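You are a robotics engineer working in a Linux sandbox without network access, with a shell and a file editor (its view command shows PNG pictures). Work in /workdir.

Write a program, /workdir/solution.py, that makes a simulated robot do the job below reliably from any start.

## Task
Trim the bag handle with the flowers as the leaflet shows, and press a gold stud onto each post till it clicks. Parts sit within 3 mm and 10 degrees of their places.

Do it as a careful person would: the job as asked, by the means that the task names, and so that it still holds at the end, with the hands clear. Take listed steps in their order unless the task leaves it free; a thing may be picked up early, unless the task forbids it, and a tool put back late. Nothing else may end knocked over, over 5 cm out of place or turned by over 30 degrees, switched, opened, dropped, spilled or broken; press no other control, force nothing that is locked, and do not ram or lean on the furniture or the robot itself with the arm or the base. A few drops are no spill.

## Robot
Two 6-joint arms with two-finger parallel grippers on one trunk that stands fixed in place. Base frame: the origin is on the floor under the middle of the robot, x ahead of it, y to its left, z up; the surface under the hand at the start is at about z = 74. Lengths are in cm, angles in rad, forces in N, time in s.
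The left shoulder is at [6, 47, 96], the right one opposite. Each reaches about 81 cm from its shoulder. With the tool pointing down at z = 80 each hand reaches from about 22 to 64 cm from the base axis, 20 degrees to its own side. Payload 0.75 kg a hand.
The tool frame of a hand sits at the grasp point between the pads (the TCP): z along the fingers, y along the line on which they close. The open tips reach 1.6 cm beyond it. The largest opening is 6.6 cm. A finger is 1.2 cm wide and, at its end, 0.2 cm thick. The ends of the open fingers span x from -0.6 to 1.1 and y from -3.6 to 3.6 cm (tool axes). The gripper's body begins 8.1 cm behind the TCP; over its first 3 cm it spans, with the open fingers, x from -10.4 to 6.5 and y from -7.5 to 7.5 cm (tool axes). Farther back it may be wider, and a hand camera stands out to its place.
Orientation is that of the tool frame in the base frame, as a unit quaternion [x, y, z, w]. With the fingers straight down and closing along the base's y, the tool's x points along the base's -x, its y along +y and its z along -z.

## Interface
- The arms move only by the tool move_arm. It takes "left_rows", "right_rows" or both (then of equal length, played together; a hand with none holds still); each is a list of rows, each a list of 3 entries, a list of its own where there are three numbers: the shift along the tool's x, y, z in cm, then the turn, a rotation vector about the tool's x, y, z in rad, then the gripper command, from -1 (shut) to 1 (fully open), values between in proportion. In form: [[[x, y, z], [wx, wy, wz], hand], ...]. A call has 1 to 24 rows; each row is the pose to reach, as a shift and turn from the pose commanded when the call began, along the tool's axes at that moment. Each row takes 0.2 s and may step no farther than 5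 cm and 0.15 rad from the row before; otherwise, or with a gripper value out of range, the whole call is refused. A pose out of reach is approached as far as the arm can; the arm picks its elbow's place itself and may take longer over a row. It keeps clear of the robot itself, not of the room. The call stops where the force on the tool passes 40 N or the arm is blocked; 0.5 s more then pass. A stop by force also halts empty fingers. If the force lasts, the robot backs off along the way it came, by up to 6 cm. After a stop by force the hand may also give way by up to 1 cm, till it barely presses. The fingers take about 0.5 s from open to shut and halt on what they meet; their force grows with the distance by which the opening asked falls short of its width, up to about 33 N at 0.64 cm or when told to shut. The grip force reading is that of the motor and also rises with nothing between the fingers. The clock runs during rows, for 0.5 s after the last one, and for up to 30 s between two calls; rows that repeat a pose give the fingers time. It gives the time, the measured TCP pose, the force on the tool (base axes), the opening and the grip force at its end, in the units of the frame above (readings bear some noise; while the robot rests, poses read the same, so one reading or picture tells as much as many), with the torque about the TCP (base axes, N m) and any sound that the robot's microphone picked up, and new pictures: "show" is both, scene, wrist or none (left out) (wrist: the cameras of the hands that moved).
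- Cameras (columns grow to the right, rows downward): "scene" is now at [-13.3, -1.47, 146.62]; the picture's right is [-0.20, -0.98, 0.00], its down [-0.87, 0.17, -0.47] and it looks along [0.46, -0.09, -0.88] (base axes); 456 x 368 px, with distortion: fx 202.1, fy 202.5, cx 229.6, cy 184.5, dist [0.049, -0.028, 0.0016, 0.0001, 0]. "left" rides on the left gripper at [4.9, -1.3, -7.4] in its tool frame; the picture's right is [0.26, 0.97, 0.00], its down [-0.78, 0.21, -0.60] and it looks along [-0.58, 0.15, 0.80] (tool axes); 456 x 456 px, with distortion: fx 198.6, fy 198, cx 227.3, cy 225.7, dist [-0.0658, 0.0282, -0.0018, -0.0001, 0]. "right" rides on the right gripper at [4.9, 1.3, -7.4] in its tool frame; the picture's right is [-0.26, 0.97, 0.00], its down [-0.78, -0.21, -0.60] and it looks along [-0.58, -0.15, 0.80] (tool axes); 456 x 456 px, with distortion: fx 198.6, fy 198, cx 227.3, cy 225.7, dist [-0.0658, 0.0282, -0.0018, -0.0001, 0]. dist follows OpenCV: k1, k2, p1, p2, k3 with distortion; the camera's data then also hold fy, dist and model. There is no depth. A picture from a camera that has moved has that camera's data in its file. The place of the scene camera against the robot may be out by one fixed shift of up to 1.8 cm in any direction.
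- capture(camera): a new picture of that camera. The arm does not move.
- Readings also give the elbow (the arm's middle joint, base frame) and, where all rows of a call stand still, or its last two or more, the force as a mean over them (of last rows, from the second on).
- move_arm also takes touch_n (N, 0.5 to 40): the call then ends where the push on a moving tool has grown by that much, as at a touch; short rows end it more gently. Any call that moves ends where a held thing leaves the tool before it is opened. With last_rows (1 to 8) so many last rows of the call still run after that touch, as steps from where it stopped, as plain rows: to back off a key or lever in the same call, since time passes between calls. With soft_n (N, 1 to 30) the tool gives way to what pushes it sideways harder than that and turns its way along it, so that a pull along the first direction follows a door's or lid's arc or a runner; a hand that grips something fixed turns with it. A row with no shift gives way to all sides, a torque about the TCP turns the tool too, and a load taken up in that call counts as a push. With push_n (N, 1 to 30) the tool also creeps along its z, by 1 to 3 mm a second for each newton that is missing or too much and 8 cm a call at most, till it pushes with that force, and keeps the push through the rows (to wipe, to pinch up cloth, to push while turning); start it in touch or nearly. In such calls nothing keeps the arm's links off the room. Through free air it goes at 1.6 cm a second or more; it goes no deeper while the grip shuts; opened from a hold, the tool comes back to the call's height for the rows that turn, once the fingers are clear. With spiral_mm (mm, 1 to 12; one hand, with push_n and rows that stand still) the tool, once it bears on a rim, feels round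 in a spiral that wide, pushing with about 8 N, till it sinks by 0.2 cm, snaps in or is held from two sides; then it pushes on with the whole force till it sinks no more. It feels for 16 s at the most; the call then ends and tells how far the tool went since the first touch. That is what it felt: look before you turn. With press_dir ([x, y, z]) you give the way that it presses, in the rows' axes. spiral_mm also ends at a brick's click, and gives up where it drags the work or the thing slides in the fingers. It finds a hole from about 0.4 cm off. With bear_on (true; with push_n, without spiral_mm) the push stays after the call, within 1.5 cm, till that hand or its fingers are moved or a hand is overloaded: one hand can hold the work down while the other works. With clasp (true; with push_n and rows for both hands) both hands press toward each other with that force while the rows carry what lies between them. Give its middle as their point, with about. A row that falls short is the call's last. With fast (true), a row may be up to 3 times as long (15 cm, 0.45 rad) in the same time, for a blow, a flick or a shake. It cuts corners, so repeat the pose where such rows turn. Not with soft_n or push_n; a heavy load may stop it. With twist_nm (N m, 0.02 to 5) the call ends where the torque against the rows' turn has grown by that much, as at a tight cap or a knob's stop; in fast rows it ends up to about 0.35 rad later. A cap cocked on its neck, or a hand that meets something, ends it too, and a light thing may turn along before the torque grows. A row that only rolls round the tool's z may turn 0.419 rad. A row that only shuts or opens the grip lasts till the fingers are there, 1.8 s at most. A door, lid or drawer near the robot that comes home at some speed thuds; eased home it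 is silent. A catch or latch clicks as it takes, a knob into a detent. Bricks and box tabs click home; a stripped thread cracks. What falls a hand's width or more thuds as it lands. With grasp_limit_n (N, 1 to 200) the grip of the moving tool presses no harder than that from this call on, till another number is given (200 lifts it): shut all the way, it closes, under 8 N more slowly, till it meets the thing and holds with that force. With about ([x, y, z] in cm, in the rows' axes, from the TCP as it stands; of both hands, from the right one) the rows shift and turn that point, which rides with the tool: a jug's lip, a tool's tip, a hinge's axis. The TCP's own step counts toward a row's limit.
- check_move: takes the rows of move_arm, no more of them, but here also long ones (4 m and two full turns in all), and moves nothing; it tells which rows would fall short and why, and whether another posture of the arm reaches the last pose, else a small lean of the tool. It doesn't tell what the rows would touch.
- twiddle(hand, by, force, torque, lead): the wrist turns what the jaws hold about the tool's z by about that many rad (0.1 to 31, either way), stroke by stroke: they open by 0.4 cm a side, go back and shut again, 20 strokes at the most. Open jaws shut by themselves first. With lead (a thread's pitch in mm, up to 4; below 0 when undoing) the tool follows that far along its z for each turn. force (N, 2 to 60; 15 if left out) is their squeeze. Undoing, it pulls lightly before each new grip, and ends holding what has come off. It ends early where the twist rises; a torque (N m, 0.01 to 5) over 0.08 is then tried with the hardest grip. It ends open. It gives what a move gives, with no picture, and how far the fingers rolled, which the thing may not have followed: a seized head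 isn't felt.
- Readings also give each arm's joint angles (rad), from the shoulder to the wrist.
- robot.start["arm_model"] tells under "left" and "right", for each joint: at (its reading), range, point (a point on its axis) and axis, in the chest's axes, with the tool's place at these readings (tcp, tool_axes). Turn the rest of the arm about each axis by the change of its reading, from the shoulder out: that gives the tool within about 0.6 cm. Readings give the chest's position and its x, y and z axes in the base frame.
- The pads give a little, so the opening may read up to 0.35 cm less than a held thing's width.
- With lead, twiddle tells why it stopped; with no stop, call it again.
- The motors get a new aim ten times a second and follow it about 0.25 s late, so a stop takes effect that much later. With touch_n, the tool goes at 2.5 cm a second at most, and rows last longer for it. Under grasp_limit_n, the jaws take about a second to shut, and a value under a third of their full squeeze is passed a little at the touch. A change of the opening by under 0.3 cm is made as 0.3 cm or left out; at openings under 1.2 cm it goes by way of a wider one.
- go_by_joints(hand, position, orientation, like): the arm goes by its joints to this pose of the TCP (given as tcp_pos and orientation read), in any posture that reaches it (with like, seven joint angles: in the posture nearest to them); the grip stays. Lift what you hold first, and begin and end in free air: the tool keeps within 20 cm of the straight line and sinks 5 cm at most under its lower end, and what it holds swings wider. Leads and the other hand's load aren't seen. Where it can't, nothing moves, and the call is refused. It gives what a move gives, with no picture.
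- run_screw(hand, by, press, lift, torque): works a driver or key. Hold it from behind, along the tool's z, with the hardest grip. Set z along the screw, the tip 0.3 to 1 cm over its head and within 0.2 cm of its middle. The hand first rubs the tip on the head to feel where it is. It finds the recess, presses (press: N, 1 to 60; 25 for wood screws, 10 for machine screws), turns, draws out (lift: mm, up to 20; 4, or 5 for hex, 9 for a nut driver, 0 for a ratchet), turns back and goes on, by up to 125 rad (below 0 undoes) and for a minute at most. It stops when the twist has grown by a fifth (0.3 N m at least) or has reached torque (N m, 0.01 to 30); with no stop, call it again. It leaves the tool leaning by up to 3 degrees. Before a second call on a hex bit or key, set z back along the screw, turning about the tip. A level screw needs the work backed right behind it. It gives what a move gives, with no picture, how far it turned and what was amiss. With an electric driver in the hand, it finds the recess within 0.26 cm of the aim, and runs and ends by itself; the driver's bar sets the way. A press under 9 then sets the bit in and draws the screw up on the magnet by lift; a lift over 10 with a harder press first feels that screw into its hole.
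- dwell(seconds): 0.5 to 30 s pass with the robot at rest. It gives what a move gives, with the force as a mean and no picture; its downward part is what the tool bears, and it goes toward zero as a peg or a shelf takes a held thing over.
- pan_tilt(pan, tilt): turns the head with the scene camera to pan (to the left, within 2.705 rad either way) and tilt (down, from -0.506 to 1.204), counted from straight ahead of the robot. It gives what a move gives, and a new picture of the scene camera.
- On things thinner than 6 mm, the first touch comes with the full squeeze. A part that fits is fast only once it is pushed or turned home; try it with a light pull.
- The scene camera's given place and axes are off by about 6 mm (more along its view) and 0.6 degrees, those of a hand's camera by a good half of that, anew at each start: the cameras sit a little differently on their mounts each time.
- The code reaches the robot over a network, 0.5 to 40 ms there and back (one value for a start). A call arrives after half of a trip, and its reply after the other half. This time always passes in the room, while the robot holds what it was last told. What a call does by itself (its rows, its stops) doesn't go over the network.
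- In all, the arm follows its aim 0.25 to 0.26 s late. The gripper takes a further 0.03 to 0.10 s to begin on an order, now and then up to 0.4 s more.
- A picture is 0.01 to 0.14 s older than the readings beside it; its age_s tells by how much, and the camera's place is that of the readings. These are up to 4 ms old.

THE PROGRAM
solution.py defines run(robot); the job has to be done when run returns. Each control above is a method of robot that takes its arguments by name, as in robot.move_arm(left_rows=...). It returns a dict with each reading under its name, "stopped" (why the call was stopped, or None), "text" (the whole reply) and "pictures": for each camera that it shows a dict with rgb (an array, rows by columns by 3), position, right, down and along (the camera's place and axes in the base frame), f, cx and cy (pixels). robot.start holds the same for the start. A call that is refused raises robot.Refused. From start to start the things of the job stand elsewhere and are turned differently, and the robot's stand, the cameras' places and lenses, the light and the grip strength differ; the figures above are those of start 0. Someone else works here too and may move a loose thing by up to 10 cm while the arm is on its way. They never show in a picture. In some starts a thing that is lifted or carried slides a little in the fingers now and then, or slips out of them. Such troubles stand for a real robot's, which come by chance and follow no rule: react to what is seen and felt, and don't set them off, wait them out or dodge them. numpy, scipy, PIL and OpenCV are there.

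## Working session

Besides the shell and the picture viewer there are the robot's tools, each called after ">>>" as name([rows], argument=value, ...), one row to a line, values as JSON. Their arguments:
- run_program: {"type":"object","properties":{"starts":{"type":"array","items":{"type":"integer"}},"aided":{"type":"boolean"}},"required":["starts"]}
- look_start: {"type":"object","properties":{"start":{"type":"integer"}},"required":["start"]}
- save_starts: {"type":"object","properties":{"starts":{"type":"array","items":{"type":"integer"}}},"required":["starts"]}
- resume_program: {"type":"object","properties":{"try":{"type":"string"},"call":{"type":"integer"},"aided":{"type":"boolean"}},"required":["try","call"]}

Start 0 reads:
time: 0.0
left_tcp_pos: [38.68, 15.52, 95.57]
left_orientation: [0.003, 1.0, 0.006, -0.006]
left_wrist_force: [-0.3, 0.2, 0.7]
left_moment: [0.0, -0.01, -0.03]
left_opening: 6.59
left_gripper_force: 0.0
left_joint angles: [0.766, 0.368, 0.0, 1.415, 0.0, 1.375, 0.761]
left_elbow: [17.8, 35.67, 121.92]
right_tcp_pos: [38.83, -15.0, 95.59]
right_orientation: [-0.003, 1.0, -0.005, -0.005]
right_wrist_force: [0.3, -0.7, 0.9]
right_moment: [-0.05, 0.0, 0.0]
right_opening: 6.59
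right_gripper_force: 0.2
right_joint angles: [0.773, 0.384, 0.0, 1.388, 0.002, 1.384, 0.766]
right_elbow: [18.02, -35.3, 121.6]
chest position: [0.02, 0.0, 96.0]
chest axes: [[1.0, -0.0004, 0.0], [0.0004, 1.0, 0.0], [0.0, 0.0, 1.0]]
head pan, tilt: [-0.195, 1.082]
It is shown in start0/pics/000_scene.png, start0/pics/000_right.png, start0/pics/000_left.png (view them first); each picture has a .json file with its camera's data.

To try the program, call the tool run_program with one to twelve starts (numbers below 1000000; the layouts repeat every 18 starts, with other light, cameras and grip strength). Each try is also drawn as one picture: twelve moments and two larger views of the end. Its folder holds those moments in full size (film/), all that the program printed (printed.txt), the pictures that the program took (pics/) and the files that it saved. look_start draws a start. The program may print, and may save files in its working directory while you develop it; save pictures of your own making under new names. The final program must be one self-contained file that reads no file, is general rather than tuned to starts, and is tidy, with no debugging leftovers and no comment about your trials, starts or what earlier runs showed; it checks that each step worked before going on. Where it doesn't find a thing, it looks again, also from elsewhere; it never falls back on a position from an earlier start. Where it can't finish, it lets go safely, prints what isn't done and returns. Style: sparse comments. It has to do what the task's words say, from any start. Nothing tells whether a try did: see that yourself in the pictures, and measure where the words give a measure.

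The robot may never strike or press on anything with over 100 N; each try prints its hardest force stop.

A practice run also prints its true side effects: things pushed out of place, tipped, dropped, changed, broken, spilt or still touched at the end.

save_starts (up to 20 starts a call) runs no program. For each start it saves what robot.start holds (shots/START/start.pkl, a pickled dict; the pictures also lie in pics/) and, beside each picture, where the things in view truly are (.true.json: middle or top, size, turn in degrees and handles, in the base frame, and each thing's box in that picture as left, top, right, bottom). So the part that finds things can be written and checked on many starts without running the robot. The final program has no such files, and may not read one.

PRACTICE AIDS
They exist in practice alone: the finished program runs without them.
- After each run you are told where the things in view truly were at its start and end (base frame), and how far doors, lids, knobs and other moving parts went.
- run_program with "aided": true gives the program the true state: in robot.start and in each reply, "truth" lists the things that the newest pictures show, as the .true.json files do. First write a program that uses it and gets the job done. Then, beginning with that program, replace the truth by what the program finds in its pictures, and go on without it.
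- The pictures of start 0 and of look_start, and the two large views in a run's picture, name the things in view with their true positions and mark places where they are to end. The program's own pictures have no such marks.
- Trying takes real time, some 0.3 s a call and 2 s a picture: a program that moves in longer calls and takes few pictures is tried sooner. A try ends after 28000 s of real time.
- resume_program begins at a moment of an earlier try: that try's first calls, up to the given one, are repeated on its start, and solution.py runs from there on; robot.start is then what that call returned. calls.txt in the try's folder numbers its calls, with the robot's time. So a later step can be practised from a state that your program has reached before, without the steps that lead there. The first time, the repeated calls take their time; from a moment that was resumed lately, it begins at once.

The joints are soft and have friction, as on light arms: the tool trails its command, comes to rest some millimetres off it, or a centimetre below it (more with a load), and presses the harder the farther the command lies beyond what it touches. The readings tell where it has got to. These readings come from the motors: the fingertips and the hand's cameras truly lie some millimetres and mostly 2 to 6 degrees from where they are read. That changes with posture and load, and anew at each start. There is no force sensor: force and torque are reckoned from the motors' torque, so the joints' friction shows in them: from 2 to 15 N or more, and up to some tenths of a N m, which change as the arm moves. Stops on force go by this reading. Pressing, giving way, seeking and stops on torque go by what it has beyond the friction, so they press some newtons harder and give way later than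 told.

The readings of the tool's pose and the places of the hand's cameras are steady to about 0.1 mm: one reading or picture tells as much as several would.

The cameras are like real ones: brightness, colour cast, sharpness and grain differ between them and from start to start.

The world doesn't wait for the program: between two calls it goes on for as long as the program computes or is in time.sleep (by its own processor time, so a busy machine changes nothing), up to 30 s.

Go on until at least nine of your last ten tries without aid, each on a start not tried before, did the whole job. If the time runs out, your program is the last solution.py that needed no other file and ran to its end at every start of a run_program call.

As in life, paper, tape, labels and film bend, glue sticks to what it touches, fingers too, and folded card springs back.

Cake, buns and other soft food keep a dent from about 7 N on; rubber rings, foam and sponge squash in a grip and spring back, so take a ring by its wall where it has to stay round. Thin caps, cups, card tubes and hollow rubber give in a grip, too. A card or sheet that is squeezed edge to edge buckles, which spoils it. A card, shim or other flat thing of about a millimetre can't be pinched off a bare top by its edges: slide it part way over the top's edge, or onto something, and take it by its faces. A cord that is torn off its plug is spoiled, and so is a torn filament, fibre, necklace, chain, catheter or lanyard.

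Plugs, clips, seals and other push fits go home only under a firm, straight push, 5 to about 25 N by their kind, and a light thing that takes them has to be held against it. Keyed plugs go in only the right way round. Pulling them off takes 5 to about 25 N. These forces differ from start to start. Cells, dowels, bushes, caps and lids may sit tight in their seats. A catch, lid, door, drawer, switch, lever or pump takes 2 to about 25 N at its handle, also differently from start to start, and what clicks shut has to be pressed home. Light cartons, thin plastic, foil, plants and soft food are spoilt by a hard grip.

```bash
cd /workdir; ls -laR . | head -50; cat start0/pics/*.json; nproc; free -g; python3 -c "import cv2, scipy, numpy, sys; print(cv2.__version__, scipy.__version__, numpy.__version__, sys.version)"; pip list 2>/dev/null
```

```text
.:
total 16
drwxr-xr-x  4 agent agent 4096 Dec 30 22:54 .
drwxr-xr-x 22 root  root  4096 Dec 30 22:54 ..
drwxr-xr-x  2 agent agent 4096 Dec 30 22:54 pics
drwxr-xr-x  3 agent agent 4096 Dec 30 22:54 start0

./pics:
total 8
drwxr-xr-x 2 agent agent 4096 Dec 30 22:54 .
drwxr-xr-x 4 agent agent 4096 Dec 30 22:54 ..

./start0:
total 12
drwxr-xr-x 3 agent agent 4096 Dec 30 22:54 .
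drwxr-xr-x 4 agent agent 4096 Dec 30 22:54 ..
drwxr-xr-x 2 agent agent 4096 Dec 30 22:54 pics

./start0/pics:
total 912
drwxr-xr-x 2 agent agent   4096 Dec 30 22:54 .
drwxr-xr-x 3 agent agent   4096 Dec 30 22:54 ..
-rw-r--r-- 1 agent agent    275 Jan  1  1970 000_left.json
-rw-r--r-- 1 agent agent 327921 Jan  1  1970 000_left.png
-rw-r--r-- 1 agent agent    279 Jan  1  1970 000_right.json
-rw-r--r-- 1 agent agent 316608 Jan  1  1970 000_right.png
-rw-r--r-- 1 agent agent    270 Jan  1  1970 000_scene.json
-rw-r--r-- 1 agent agent 260519 Jan  1  1970 000_scene.png
{"position": [33.77, 14.28, 102.92], "right": [-0.2521, 0.9675, 0.0142], "down": [0.7827, 0.1953, 0.591], "along": [0.5692, 0.1602, -0.8065], "f": 198.6, "cx": 227.3, "cy": 225.7, "fy": 198.0, "dist": [-0.0658, 0.0282, -0.0018, -0.0001, 0], "model": "radial", "age_s": 0.044}{"position": [34.02, -13.65, 102.98], "right": [0.2515, 0.9678, -0.0117], "down": [0.7826, -0.1962, 0.5907], "along": [0.5695, -0.1578, -0.8068], "f": 198.6, "cx": 227.3, "cy": 225.7, "fy": 198.0, "dist": [-0.0658, 0.0282, -0.0018, -0.0001, 0], "model": "radial", "age_s": 0.047}{"position": [-13.3, -1.47, 146.62], "right": [-0.1951, -0.9808, 0.0], "down": [-0.8662, 0.1723, -0.469], "along": [0.46, -0.0915, -0.8832], "f": 202.1, "cx": 229.6, "cy": 184.5, "fy": 202.5, "dist": [0.049, -0.028, 0.0016, 0.0001, 0], "model": "radial", "age_s": 0.031}2
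               total        used        free      shared  buff/cache   available
Mem:               3           0           3           0           0           3
Swap:              0           0           0
4.12.0 1.16.1 2.3.5 3.13.15 (main, Aug  5 2026, 12:25:43) [GCC 15.3.0]
```

View /workdir/start0/pics/000_scene.png

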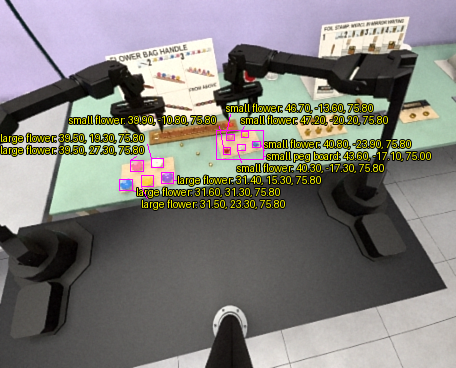

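View /workdir/start0/pics/000_right.png

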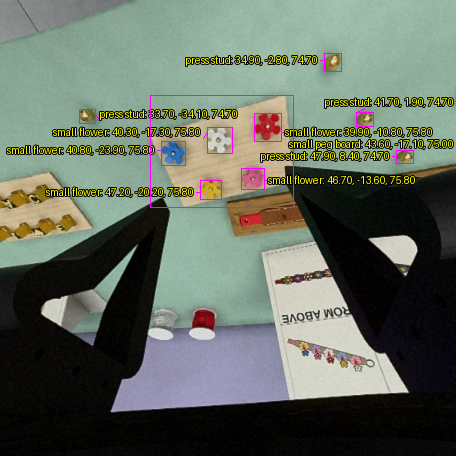

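View /workdir/start0/pics/000_left.png

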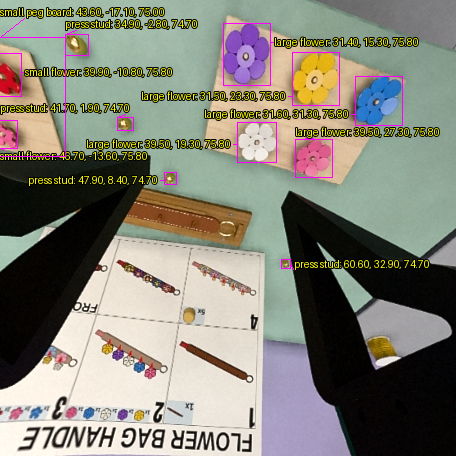

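>>> save_starts(starts=[0,1,2,3,4,5,6,7,8,9,10,11,12,13,14,15,16,17])

```text
shots/0: start.pkl, pics/000_scene.true.json, pics/000_right.true.json, pics/000_left.true.json
shots/1: start.pkl, pics/000_scene.true.json, pics/000_right.true.json, pics/000_left.true.json
shots/2: start.pkl, pics/000_scene.true.json, pics/000_right.true.json, pics/000_left.true.json
shots/3: start.pkl, pics/000_scene.true.json, pics/000_right.true.json, pics/000_left.true.json
shots/4: start.pkl, pics/000_scene.true.json, pics/000_right.true.json, pics/000_left.true.json
shots/5: start.pkl, pics/000_scene.true.json, pics/000_right.true.json, pics/000_left.true.json
shots/6: start.pkl, pics/000_scene.true.json, pics/000_right.true.json, pics/000_left.true.json
shots/7: start.pkl, pics/000_scene.true.json, pics/000_right.true.json, pics/000_left.true.json
shots/8: start.pkl, pics/000_scene.true.json, pics/000_right.true.json, pics/000_left.true.json
shots/9: start.pkl, pics/000_scene.true.json, pics/000_right.true.json, pics/000_left.true.json
shots/10: start.pkl, pics/000_scene.true.json, pics/000_right.true.json, pics/000_left.true.json
shots/11: start.pkl, pics/000_scene.true.json, pics/000_right.true.json, pics/000_left.true.json
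shots/12: start.pkl, pics/000_scene.true.json, pics/000_right.true.json, pics/000_left.true.json
shots/13: start.pkl, pics/000_scene.true.json, pics/000_right.true.json, pics/000_left.true.json
shots/14: start.pkl, pics/000_scene.true.json, pics/000_right.true.json, pics/000_left.true.json
shots/15: start.pkl, pics/000_scene.true.json, pics/000_right.true.json, pics/000_left.true.json
shots/16: start.pkl, pics/000_scene.true.json, pics/000_right.true.json, pics/000_left.true.json
shots/17: start.pkl, pics/000_scene.true.json, pics/000_right.true.json, pics/000_left.true.json
```

```bash
cd /workdir; ls -la shots/0 shots/0/pics; for c in scene right left; do python3 -m json.tool --compact shots/0/pics/000_$c.true.json; echo; done; python3 -c "
import pickle
d=pickle.load(open('shots/0/start.pkl','rb'))
for k,v in d.items():
    if k=='pictures':
        for c,p in v.items(): print(c,{a:(b if a!='rgb' else b.shape) for a,b in p.items()})
    else: print(k, repr(v))
"
```

```text
shots/0:
total 1728
drwxr-xr-x  3 agent agent    4096 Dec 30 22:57 .
drwxr-xr-x 20 agent agent    4096 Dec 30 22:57 ..
drwxr-xr-x  2 agent agent    4096 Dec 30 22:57 pics
-rw-r--r--  1 agent agent 1756110 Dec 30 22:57 start.pkl

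shots/0/pics:
total 916
drwxr-xr-x 2 agent agent   4096 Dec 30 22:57 .
drwxr-xr-x 3 agent agent   4096 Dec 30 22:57 ..
-rw-r--r-- 1 agent agent    275 Jan  1  1970 000_left.json
-rw-r--r-- 1 agent agent 322030 Jan  1  1970 000_left.png
-rw-r--r-- 1 agent agent   2501 Jan  1  1970 000_left.true.json
-rw-r--r-- 1 agent agent    279 Jan  1  1970 000_right.json
-rw-r--r-- 1 agent agent 322407 Jan  1  1970 000_right.png
-rw-r--r-- 1 agent agent   2453 Jan  1  1970 000_right.true.json
-rw-r--r-- 1 agent agent    270 Jan  1  1970 000_scene.json
-rw-r--r-- 1 agent agent 255145 Jan  1  1970 000_scene.png
-rw-r--r-- 1 agent agent   2487 Jan  1  1970 000_scene.true.json
{"time_s":0.0,"things":[{"name":"large flower","centre":[39.5,27.3,75.8],"size":[5.0,4.6,0.8],"yaw":-39.0,"tilt":0,"foot_top_z":[75.4,76.2],"box":[130,160,143,171]},{"name":"large flower","centre":[31.6,31.3,75.8],"size":[5.0,4.6,0.8],"yaw":-90.0,"tilt":0,"foot_top_z":[75.4,76.2],"box":[119,179,132,190]},{"name":"large flower","centre":[39.5,19.3,75.8],"size":[5.0,4.6,0.8],"yaw":-22.0,"tilt":0,"foot_top_z":[75.4,76.2],"box":[151,158,163,167]},{"name":"large flower","centre":[31.4,15.3,75.8],"size":[5.0,4.6,0.8],"yaw":-56.0,"tilt":0,"foot_top_z":[75.4,76.2],"box":[161,172,173,183]},{"name":"large flower","centre":[31.5,23.3,75.8],"size":[5.0,4.6,0.8],"yaw":-73.0,"tilt":0,"foot_top_z":[75.4,76.2],"box":[141,175,153,186]},{"name":"small flower","centre":[40.3,-17.3,75.8],"size":[3.3,3.4,0.7],"yaw":-69.0,"tilt":0,"foot_top_z":[75.4,76.1],"box":[237,144,245,150]},{"name":"small flower","centre":[47.2,-20.2,75.8],"size":[3.3,3.4,0.7],"yaw":-18.0,"tilt":0,"foot_top_z":[75.4,76.1],"box":[241,131,248,137]},{"name":"small flower","centre":[39.9,-10.8,75.8],"size":[3.3,3.4,0.7],"yaw":-86.0,"tilt":0,"foot_top_z":[75.4,76.1],"box":[223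,147,230,154]},{"name":"small flower","centre":[46.7,-13.6,75.8],"size":[3.3,3.4,0.7],"yaw":-35.0,"tilt":0,"foot_top_z":[75.4,76.1],"box":[226,134,234,140]},{"name":"small flower","centre":[40.8,-23.9,75.8],"size":[3.3,3.4,0.7],"yaw":-52.0,"tilt":0,"foot_top_z":[75.4,76.1],"box":[252,141,260,147]},{"name":"press stud","centre":[34.9,-2.8,74.7],"size":[1.5,1.5,1.4],"yaw":52.0,"tilt":0,"foot_top_z":[74.0,75.4]},{"name":"press stud","centre":[33.7,-34.1,74.7],"size":[1.5,1.5,1.4],"yaw":134.0,"tilt":0,"foot_top_z":[74.0,75.4]},{"name":"press stud","centre":[41.7,1.9,74.7],"size":[1.5,1.5,1.4],"yaw":91.0,"tilt":0,"foot_top_z":[74.0,75.4]},{"name":"press stud","centre":[60.6,32.9,74.7],"size":[1.5,1.5,1.4],"yaw":-60.0,"tilt":0,"foot_top_z":[74.0,75.4]},{"name":"press stud","centre":[47.9,8.4,74.7],"size":[1.5,1.5,1.4],"yaw":30.0,"tilt":0,"foot_top_z":[74.0,75.4]},{"name":"small peg board","centre":[43.6,-17.1,75.0],"size":[18.8,12.2,2.0],"yaw":-86.0,"tilt":0,"foot_top_z":[74.0,76.0],"box":[216,130,263,159]}]}

{"time_s":0.0,"things":[{"name":"large flower","centre":[39.5,27.3,75.8],"size":[5.0,4.6,0.8],"yaw":-39.0,"tilt":0,"foot_top_z":[75.4,76.2]},{"name":"large flower","centre":[31.6,31.3,75.8],"size":[5.0,4.6,0.8],"yaw":-90.0,"tilt":0,"foot_top_z":[75.4,76.2]},{"name":"large flower","centre":[39.5,19.3,75.8],"size":[5.0,4.6,0.8],"yaw":-22.0,"tilt":0,"foot_top_z":[75.4,76.2]},{"name":"large flower","centre":[31.4,15.3,75.8],"size":[5.0,4.6,0.8],"yaw":-56.0,"tilt":0,"foot_top_z":[75.4,76.2]},{"name":"large flower","centre":[31.5,23.3,75.8],"size":[5.0,4.6,0.8],"yaw":-73.0,"tilt":0,"foot_top_z":[75.4,76.2]},{"name":"small flower","centre":[40.3,-17.3,75.8],"size":[3.3,3.4,0.7],"yaw":-69.0,"tilt":0,"foot_top_z":[75.4,76.1],"box":[207,127,232,153]},{"name":"small flower","centre":[47.2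,-20.2,75.8],"size":[3.3,3.4,0.7],"yaw":-18.0,"tilt":0,"foot_top_z":[75.4,76.1],"box":[200,180,221,199]},{"name":"small flower","centre":[39.9,-10.8,75.8],"size":[3.3,3.4,0.7],"yaw":-86.0,"tilt":0,"foot_top_z":[75.4,76.1],"box":[254,113,281,141]},{"name":"small flower","centre":[46.7,-13.6,75.8],"size":[3.3,3.4,0.7],"yaw":-35.0,"tilt":0,"foot_top_z":[75.4,76.1],"box":[241,168,264,189]},{"name":"small flower","centre":[40.8,-23.9,75.8],"size":[3.3,3.4,0.7],"yaw":-52.0,"tilt":0,"foot_top_z":[75.4,76.1],"box":[161,141,185,165]},{"name":"press stud","centre":[34.9,-2.8,74.7],"size":[1.5,1.5,1.4],"yaw":52.0,"tilt":0,"foot_top_z":[74.0,75.4],"box":[324,53,341,71]},{"name":"press stud","centre":[33.7,-34.1,74.7],"size":[1.5,1.5,1.4],"yaw":134.0,"tilt":0,"foot_top_z":[74.0,75.4],"box":[79,109,95,123]},{"name":"press stud","centre":[41.7,1.9,74.7],"size":[1.5,1.5,1.4],"yaw":91.0,"tilt":0,"foot_top_z":[74.0,75.4],"box":[356,112,373,126]},{"name":"press stud","centre":[60.6,32.9,74.7],"size":[1.5,1.5,1.4],"yaw":-60.0,"tilt":0,"foot_top_z":[74.0,75.4]},{"name":"press stud","centre":[47.9,8.4,74.7],"size":[1.5,1.5,1.4],"yaw":30.0,"tilt":0,"foot_top_z":[74.0,75.4],"box":[396,150,413,163]},{"name":"small peg board","centre":[43.6,-17.1,75.0],"size":[18.8,12.2,2.0],"yaw":-86.0,"tilt":0,"foot_top_z":[74.0,76.0],"box":[150,95,293,207]}]}

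{"time_s":0.0,"things":[{"name":"large flower","centre":[39.5,27.3,75.8],"size":[5.0,4.6,0.8],"yaw":-39.0,"tilt":0,"foot_top_z":[75.4,76.2],"box":[295,139,332,177]},{"name":"large flower","centre":[31.6,31.3,75.8],"size":[5.0,4.6,0.8],"yaw":-90.0,"tilt":0,"foot_top_z":[75.4,76.2],"box":[355,76,402,125]},{"name":"large flower","centre":[39.5,19.3,75.8],"size":[5.0,4.6,0.8],"yaw":-22.0,"tilt":0,"foot_top_z":[75.4,76.2],"box":[237,122,276,162]},{"name":"large flower","centre":[31.4,15.3,75.8],"size":[5.0,4.6,0.8],"yaw":-56.0,"tilt":0,"foot_top_z":[75.4,76.2],"box":[223,23,270,85]},{"name":"large flower","centre":[31.5,23.3,75.8],"size":[5.0,4.6,0.8],"yaw":-73.0,"tilt":0,"foot_top_z":[75.4,76.2],"box":[292,52,339,105]},{"name":"small flower","centre":[40.3,-17.3,75.8],"size":[3.3,3.4,0.7],"yaw":-69.0,"tilt":0,"foot_top_z":[75.4,76.1]},{"name":"small flower","centre":[47.2,-20.2,75.8],"size":[3.3,3.4,0.7],"yaw":-18.0,"tilt":0,"foot_top_z":[75.4,76.1]},{"name":"small flower","centre":[39.9,-10.8,75.8],"size":[3.3,3.4,0.7],"yaw":-86.0,"tilt":0,"foot_top_z":[75.4,76.1],"box":[-15,53,21,96]},{"name":"small flower","centre":[46.7,-13.6,75.8],"size":[3.3,3.4,0.7],"yaw":-35.0,"tilt":0,"foot_top_z":[75.4,76.1],"box":[-9,120,17,148]},{"name":"small flower","centre":[40.8,-23.9,75.8],"size":[3.3,3.4,0.7],"yaw":-52.0,"tilt":0,"foot_top_z":[75.4,76.1]},{"name":"press stud","centre":[34.9,-2.8,74.7],"size":[1.5,1.5,1.4],"yaw":52.0,"tilt":0,"foot_top_z":[74.0,75.4],"box":[65,34,88,55]},{"name":"press stud","centre":[33.7,-34.1,74.7],"size":[1.5,1.5,1.4],"yaw":134.0,"tilt":0,"foot_top_z":[74.0,75.4]},{"name":"press stud","centre":[41.7,1.9,74.7],"size":[1.5,1.5,1.4],"yaw":91.0,"tilt":0,"foot_top_z":[74.0,75.4],"box":[117,117,133,130]},{"name":"press stud","centre":[60.6,32.9,74.7],"size":[1.5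,1.5,1.4],"yaw":-60.0,"tilt":0,"foot_top_z":[74.0,75.4],"box":[281,259,290,268]},{"name":"press stud","centre":[47.9,8.4,74.7],"size":[1.5,1.5,1.4],"yaw":30.0,"tilt":0,"foot_top_z":[74.0,75.4],"box":[164,172,176,184]},{"name":"small peg board","centre":[43.6,-17.1,75.0],"size":[18.8,12.2,2.0],"yaw":-86.0,"tilt":0,"foot_top_z":[74.0,76.0],"box":[-17,37,65,156]}]}

stopped None
text 'time: 0.0\nleft_tcp_pos: [38.68, 15.52, 95.57]\nleft_orientation: [0.003, 1.0, 0.006, -0.006]\nleft_wrist_force: [-0.3, 0.2, 0.7]\nleft_moment: [0.0, -0.01, -0.03]\nleft_opening: 6.59\nleft_gripper_force: 0.0\nleft_joint angles: [0.766, 0.368, 0.0, 1.415, 0.0, 1.375, 0.761]\nleft_elbow: [17.8, 35.67, 121.92]\nright_tcp_pos: [38.83, -15.0, 95.59]\nright_orientation: [-0.003, 1.0, -0.005, -0.005]\nright_wrist_force: [0.3, -0.7, 0.9]\nright_moment: [-0.05, 0.0, 0.0]\nright_opening: 6.59\nright_gripper_force: 0.2\nright_joint angles: [0.773, 0.384, 0.0, 1.388, 0.002, 1.384, 0.766]\nright_elbow: [18.02, -35.3, 121.6]\nchest position: [0.02, 0.0, 96.0]\nchest axes: [[1.0, -0.0004, 0.0], [0.0004, 1.0, 0.0], [0.0, 0.0, 1.0]]\nhead pan, tilt: [-0.195, 1.082]'
time 0.0
left_tcp_pos [38.68, 15.52, 95.57]
left_orientation [0.003, 1.0, 0.006, -0.006]
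left_wrist_force [-0.3, 0.2, 0.7]
left_moment [0.0, -0.01, -0.03]
left_opening 6.59
left_gripper_force 0.0
left_joint angles [0.766, 0.368, 0.0, 1.415, 0.0, 1.375, 0.761]
left_elbow [17.8, 35.67, 121.92]
right_tcp_pos [38.83, -15.0, 95.59]
right_orientation [-0.003, 1.0, -0.005, -0.005]
right_wrist_force [0.3, -0.7, 0.9]
right_moment [-0.05, 0.0, 0.0]
right_opening 6.59
right_gripper_force 0.2
right_joint angles [0.773, 0.384, 0.0, 1.388, 0.002, 1.384, 0.766]
right_elbow [18.02, -35.3, 121.6]
chest position [0.02, 0.0, 96.0]
chest axes [[1.0, -0.0004, 0.0], [0.0004, 1.0, 0.0], [0.0, 0.0, 1.0]]
head pan, tilt [-0.195, 1.082]
scene {'position': array([-13.3 ,  -1.47, 146.62]), 'right': array([-0.1951, -0.9808,  0.    ]), 'down': array([-0.8662,  0.1723, -0.469 ]), 'along': array([ 0.46  , -0.0915, -0.8832]), 'f': 202.1, 'cx': 229.6, 'cy': 184.5, 'fy': 202.5, 'dist': array([ 0.049 , -0.028 ,  0.0016,  0.0001,  0.    ]), 'model': 'radial', 'age_s': 0.031, 'rgb': (368, 456, 3)}
right {'position': array([ 34.02, -13.65, 102.98]), 'right': array([ 0.2515,  0.9678, -0.0117]), 'down': array([ 0.7826, -0.1962,  0.5907]), 'along': array([ 0.5695, -0.1578, -0.8068]), 'f': 198.6, 'cx': 227.3, 'cy': 225.7, 'fy': 198.0, 'dist': array([-0.0658,  0.0282, -0.0018, -0.0001,  0.    ]), 'model': 'radial', 'age_s': 0.047, 'rgb': (456, 456, 3)}
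left {'position': array([ 33.77,  14.28, 102.92]), 'right': array([-0.2521,  0.9675,  0.0142]), 'down': array([0.7827, 0.1953, 0.591 ]), 'along': array([ 0.5692,  0.1602, -0.8065]), 'f': 198.6, 'cx': 227.3, 'cy': 225.7, 'fy': 198.0, 'dist': array([-0.0658,  0.0282, -0.0018, -0.0001,  0.    ]), 'model': 'radial', 'age_s': 0.044, 'rgb': (456, 456, 3)}
arm_model {'left': {'at': [0.76655, 0.36774, 0.0, 1.41511, -0.00017, 1.37567, 0.76166], 'range': [[-3.05433, 3.05433], [-1.81514, 1.22173], [0.0, 0.0], [0.03491, 3.10669], [-3.05433, 3.05433], [-1.8326, 2.19911], [-3.05433, 3.05433]], 'point': [[6.0, 47.0, -4.81], [6.0, 47.0, 0.0], [6.0, 47.0, 0.0], [17.77, 35.66, 25.85], [31.86, 22.1, 21.64], [38.9, 15.32, 19.54], [38.77, 15.44, 9.07]], 'axis': [[0.0, 0.0, -1.0], [0.6937, 0.7203, 0.0], [0.0, 0.0, 0.0], [0.6937, 0.7203, 0.0], [-0.7042, 0.6781, 0.2104], [0.6937, 0.7203, 0.0001], [0.0121, -0.0118, 0.9999]], 'slides': [False, False, False, False, False, False, False], 'tcp': [38.66, 15.56, -0.43], 'tool_axes': [[-0.9999, 0.0041, 0.0114], [0.0042, 0.9999, 0.0118], [-0.0113, 0.0118, -0.9999]]}, 'right': {'at': [0.77231, 0.3845, 0.0, 1.38771, 0.00122, 1.38474, 0.76637], 'range': [[-3.05433, 3.05433], [-1.81514, 1.22173], [0.0, 0.0], [0.03491, 3.10669], [-3.05433, 3.05433], [-1.8326, 2.19911], [-3.05433, 3.05433]], 'point': [[6.0, -47.0, -4.8], [6.0, -47.0, 0.0], [6.0, -47.0, 0.0], [18.01, -35.29, 25.58], [32.05, -21.62, 21.57], [39.07, -14.78, 19.57], [38.94, -14.89, 9.1]], 'axis': [[0.0, 0.0, 1.0], [-0.6978, 0.7163, 0.0], [0.0, 0.0, 0.0], [-0.6978, 0.7163, 0.0], [0.7018, 0.6837, -0.2001], [-0.6977, 0.7164, 0.0012], [-0.0119, -0.0099, -0.9999]], 'slides': [False, False, False, False, False, False, False], 'tcp': [38.84, -14.98, -0.4], 'tool_axes': [[-0.9999, -0.0049, 0.0111], [-0.005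, 0.9999, -0.0098], [-0.0111, -0.0099, -0.9999]]}}
```

```bash
cd /workdir; mkdir -p v; cat > up.py <<'E'
import sys, cv2
def up(src,dst,s=2,box=None,rot=False):
    im=cv2.imread(src)
    if box: im=im[box[1]:box[3],box[0]:box[2]]
    im=cv2.resize(im,None,fx=s,fy=s,interpolation=cv2.INTER_CUBIC)
    if rot: im=im[::-1,::-1]
    cv2.imwrite(dst,im)
if __name__=='__main__':
    a=sys.argv
    up(a[1],a[2],float(a[3]),[int(x) for x in a[4].split(',')] if len(a)>4 and a[4]!='-' else None,len(a)>5)
E
python3 up.py shots/0/pics/000_left.png v/a.png 2.5 - r; python3 up.py shots/0/pics/000_right.png v/b.png 2.5 - r; python3 up.py shots/0/pics/000_scene.png v/c.png 3
```

```text
(no output)
```

View /workdir/v/a.png

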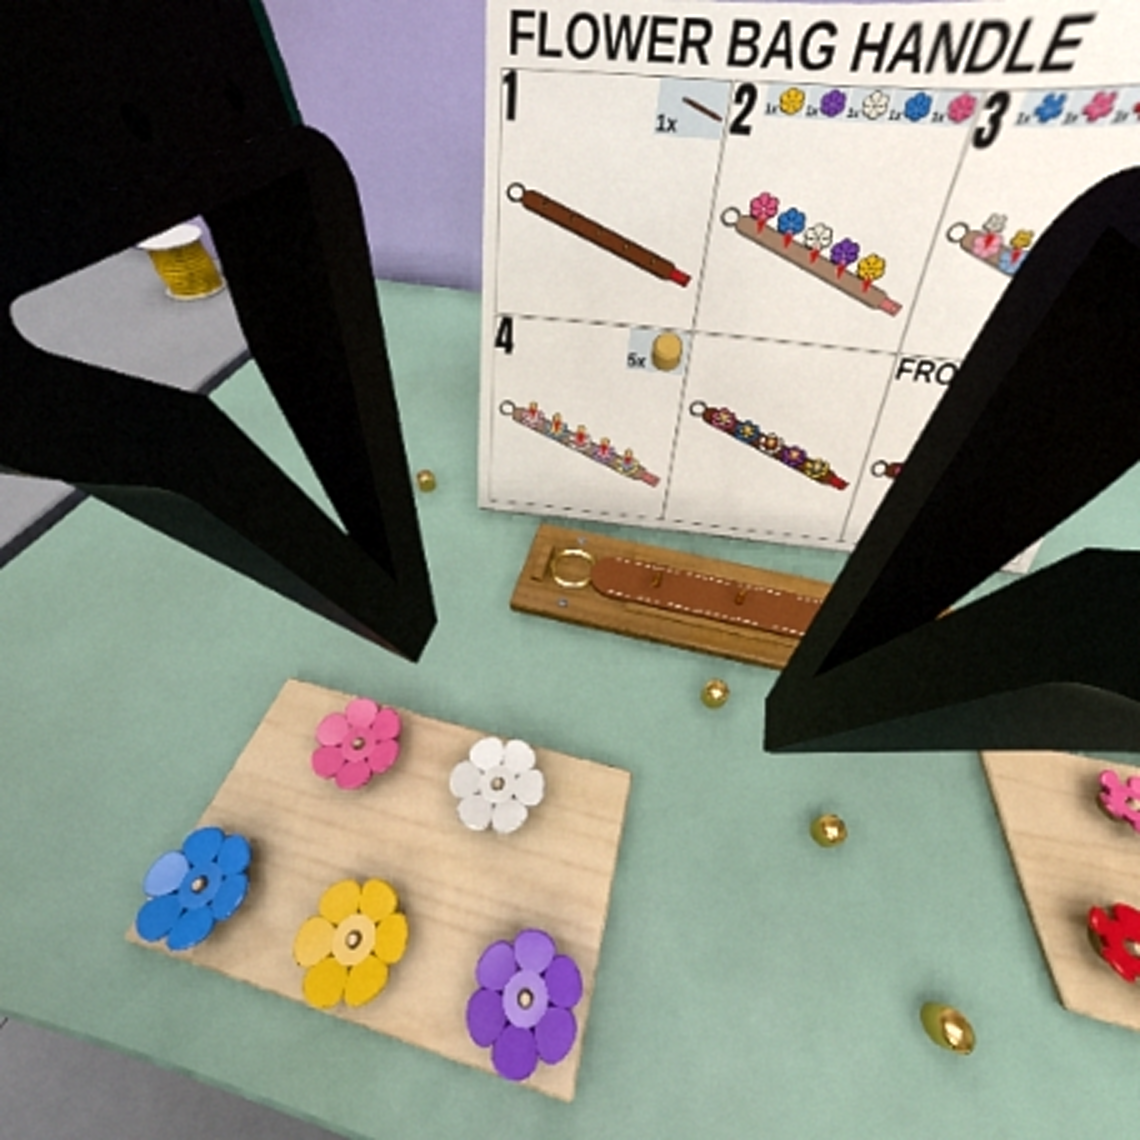

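View /workdir/v/b.png

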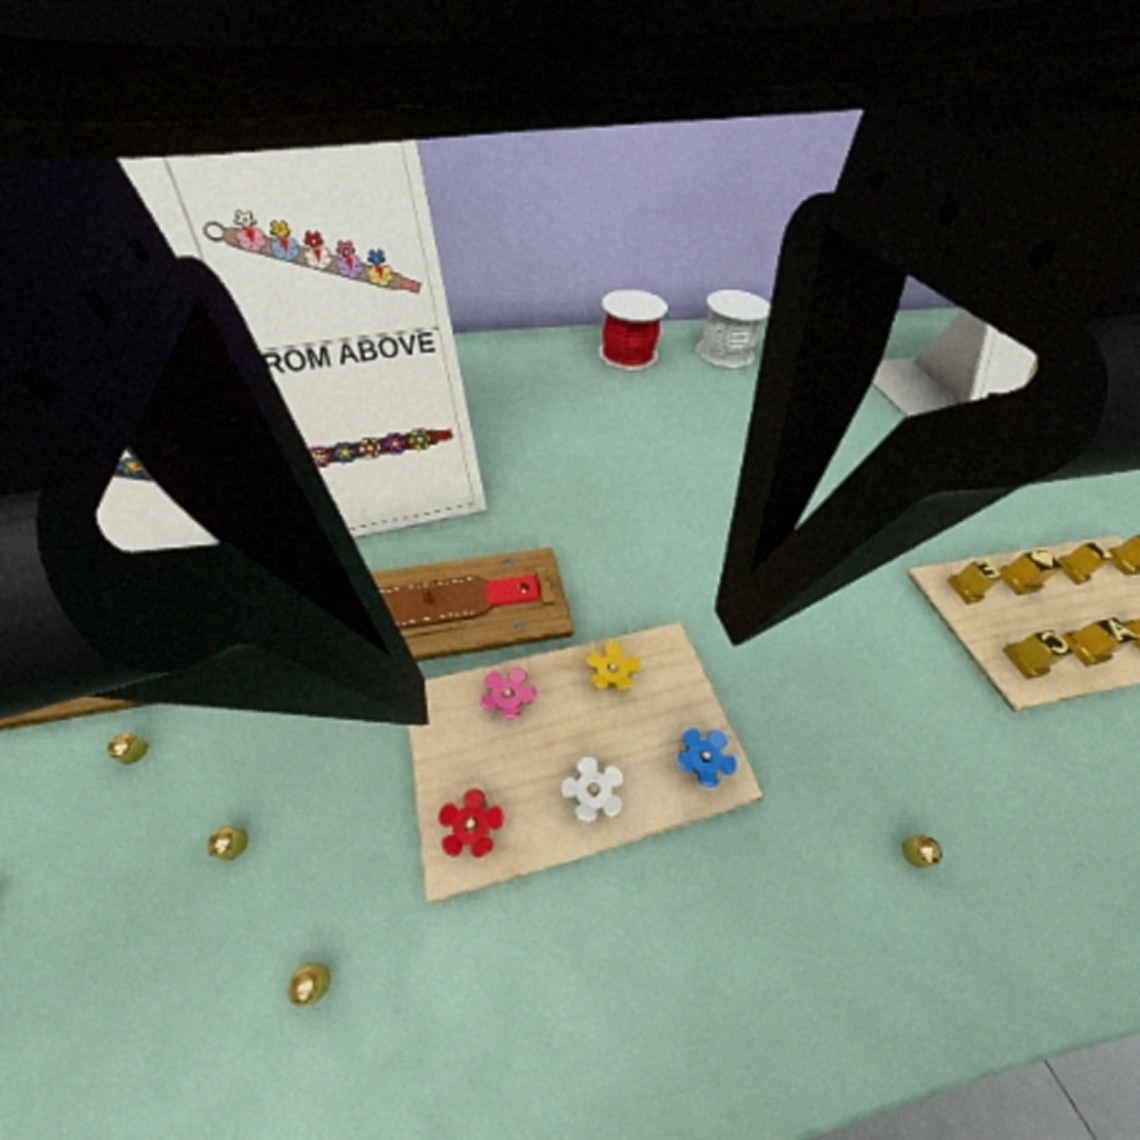

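View /workdir/v/c.png

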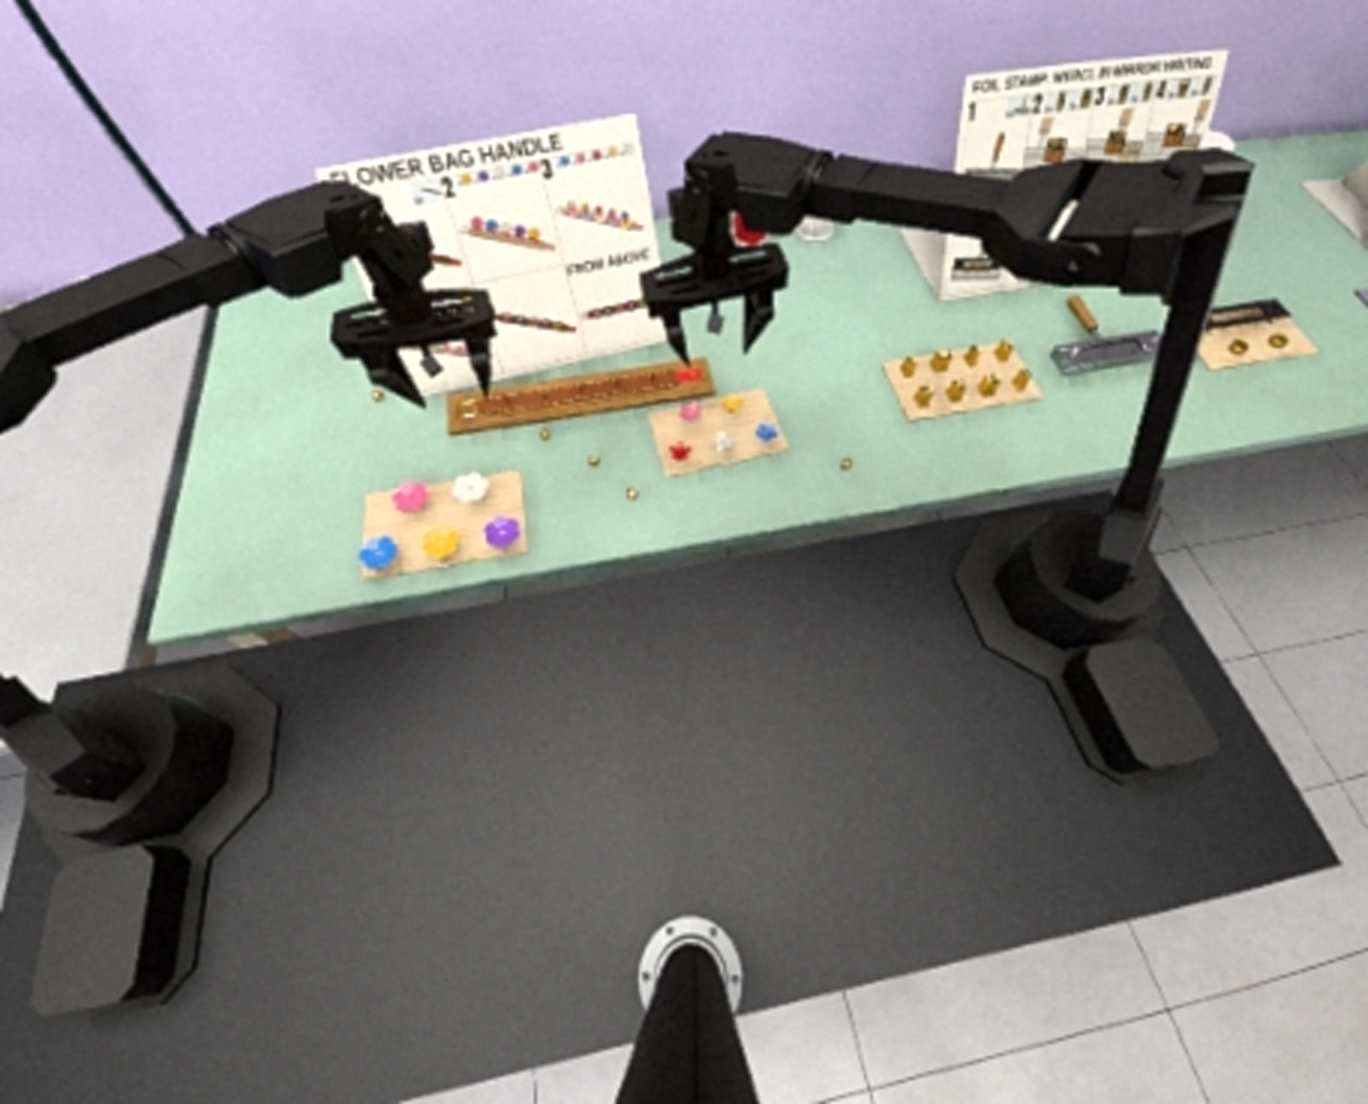

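```bash
cd /workdir; cat > mont.py <<'E'
import cv2, numpy as np
def mont(files,dst,cols,s=1,rot=False,box=None,labels=None):
    ims=[]
    for i,f in enumerate(files):
        im=cv2.imread(f) if isinstance(f,str) else f
        if box: im=im[box[1]:box[3],box[0]:box[2]]
        if rot: im=im[::-1,::-1]
        im=cv2.resize(im,None,fx=s,fy=s,interpolation=cv2.INTER_CUBIC if s>=1 else cv2.INTER_AREA).copy()
        if labels: cv2.putText(im,str(labels[i]),(4,16),0,0.55,(0,255,255),2)
        ims.append(im)
    h=max(i.shape[0] for i in ims); w=max(i.shape[1] for i in ims)
    rows=(len(ims)+cols-1)//cols
    out=np.zeros((h*rows,w*cols,3),np.uint8)
    for i,im in enumerate(ims):
        out[i//cols*h:i//cols*h+im.shape[0],i%cols*w:i%cols*w+im.shape[1]]=im
    cv2.imwrite(dst,out)
E
python3 -c "
from mont import *
mont([f'shots/{i}/pics/000_scene.png' for i in range(9)],'v/a.png',3,1.3,box=(0,0,456,280),labels=range(9))
mont([f'shots/{i}/pics/000_scene.png' for i in range(9,18)],'v/b.png',3,1.3,box=(0,0,456,280),labels=range(9,18))
"
```

```text
(no output)
```

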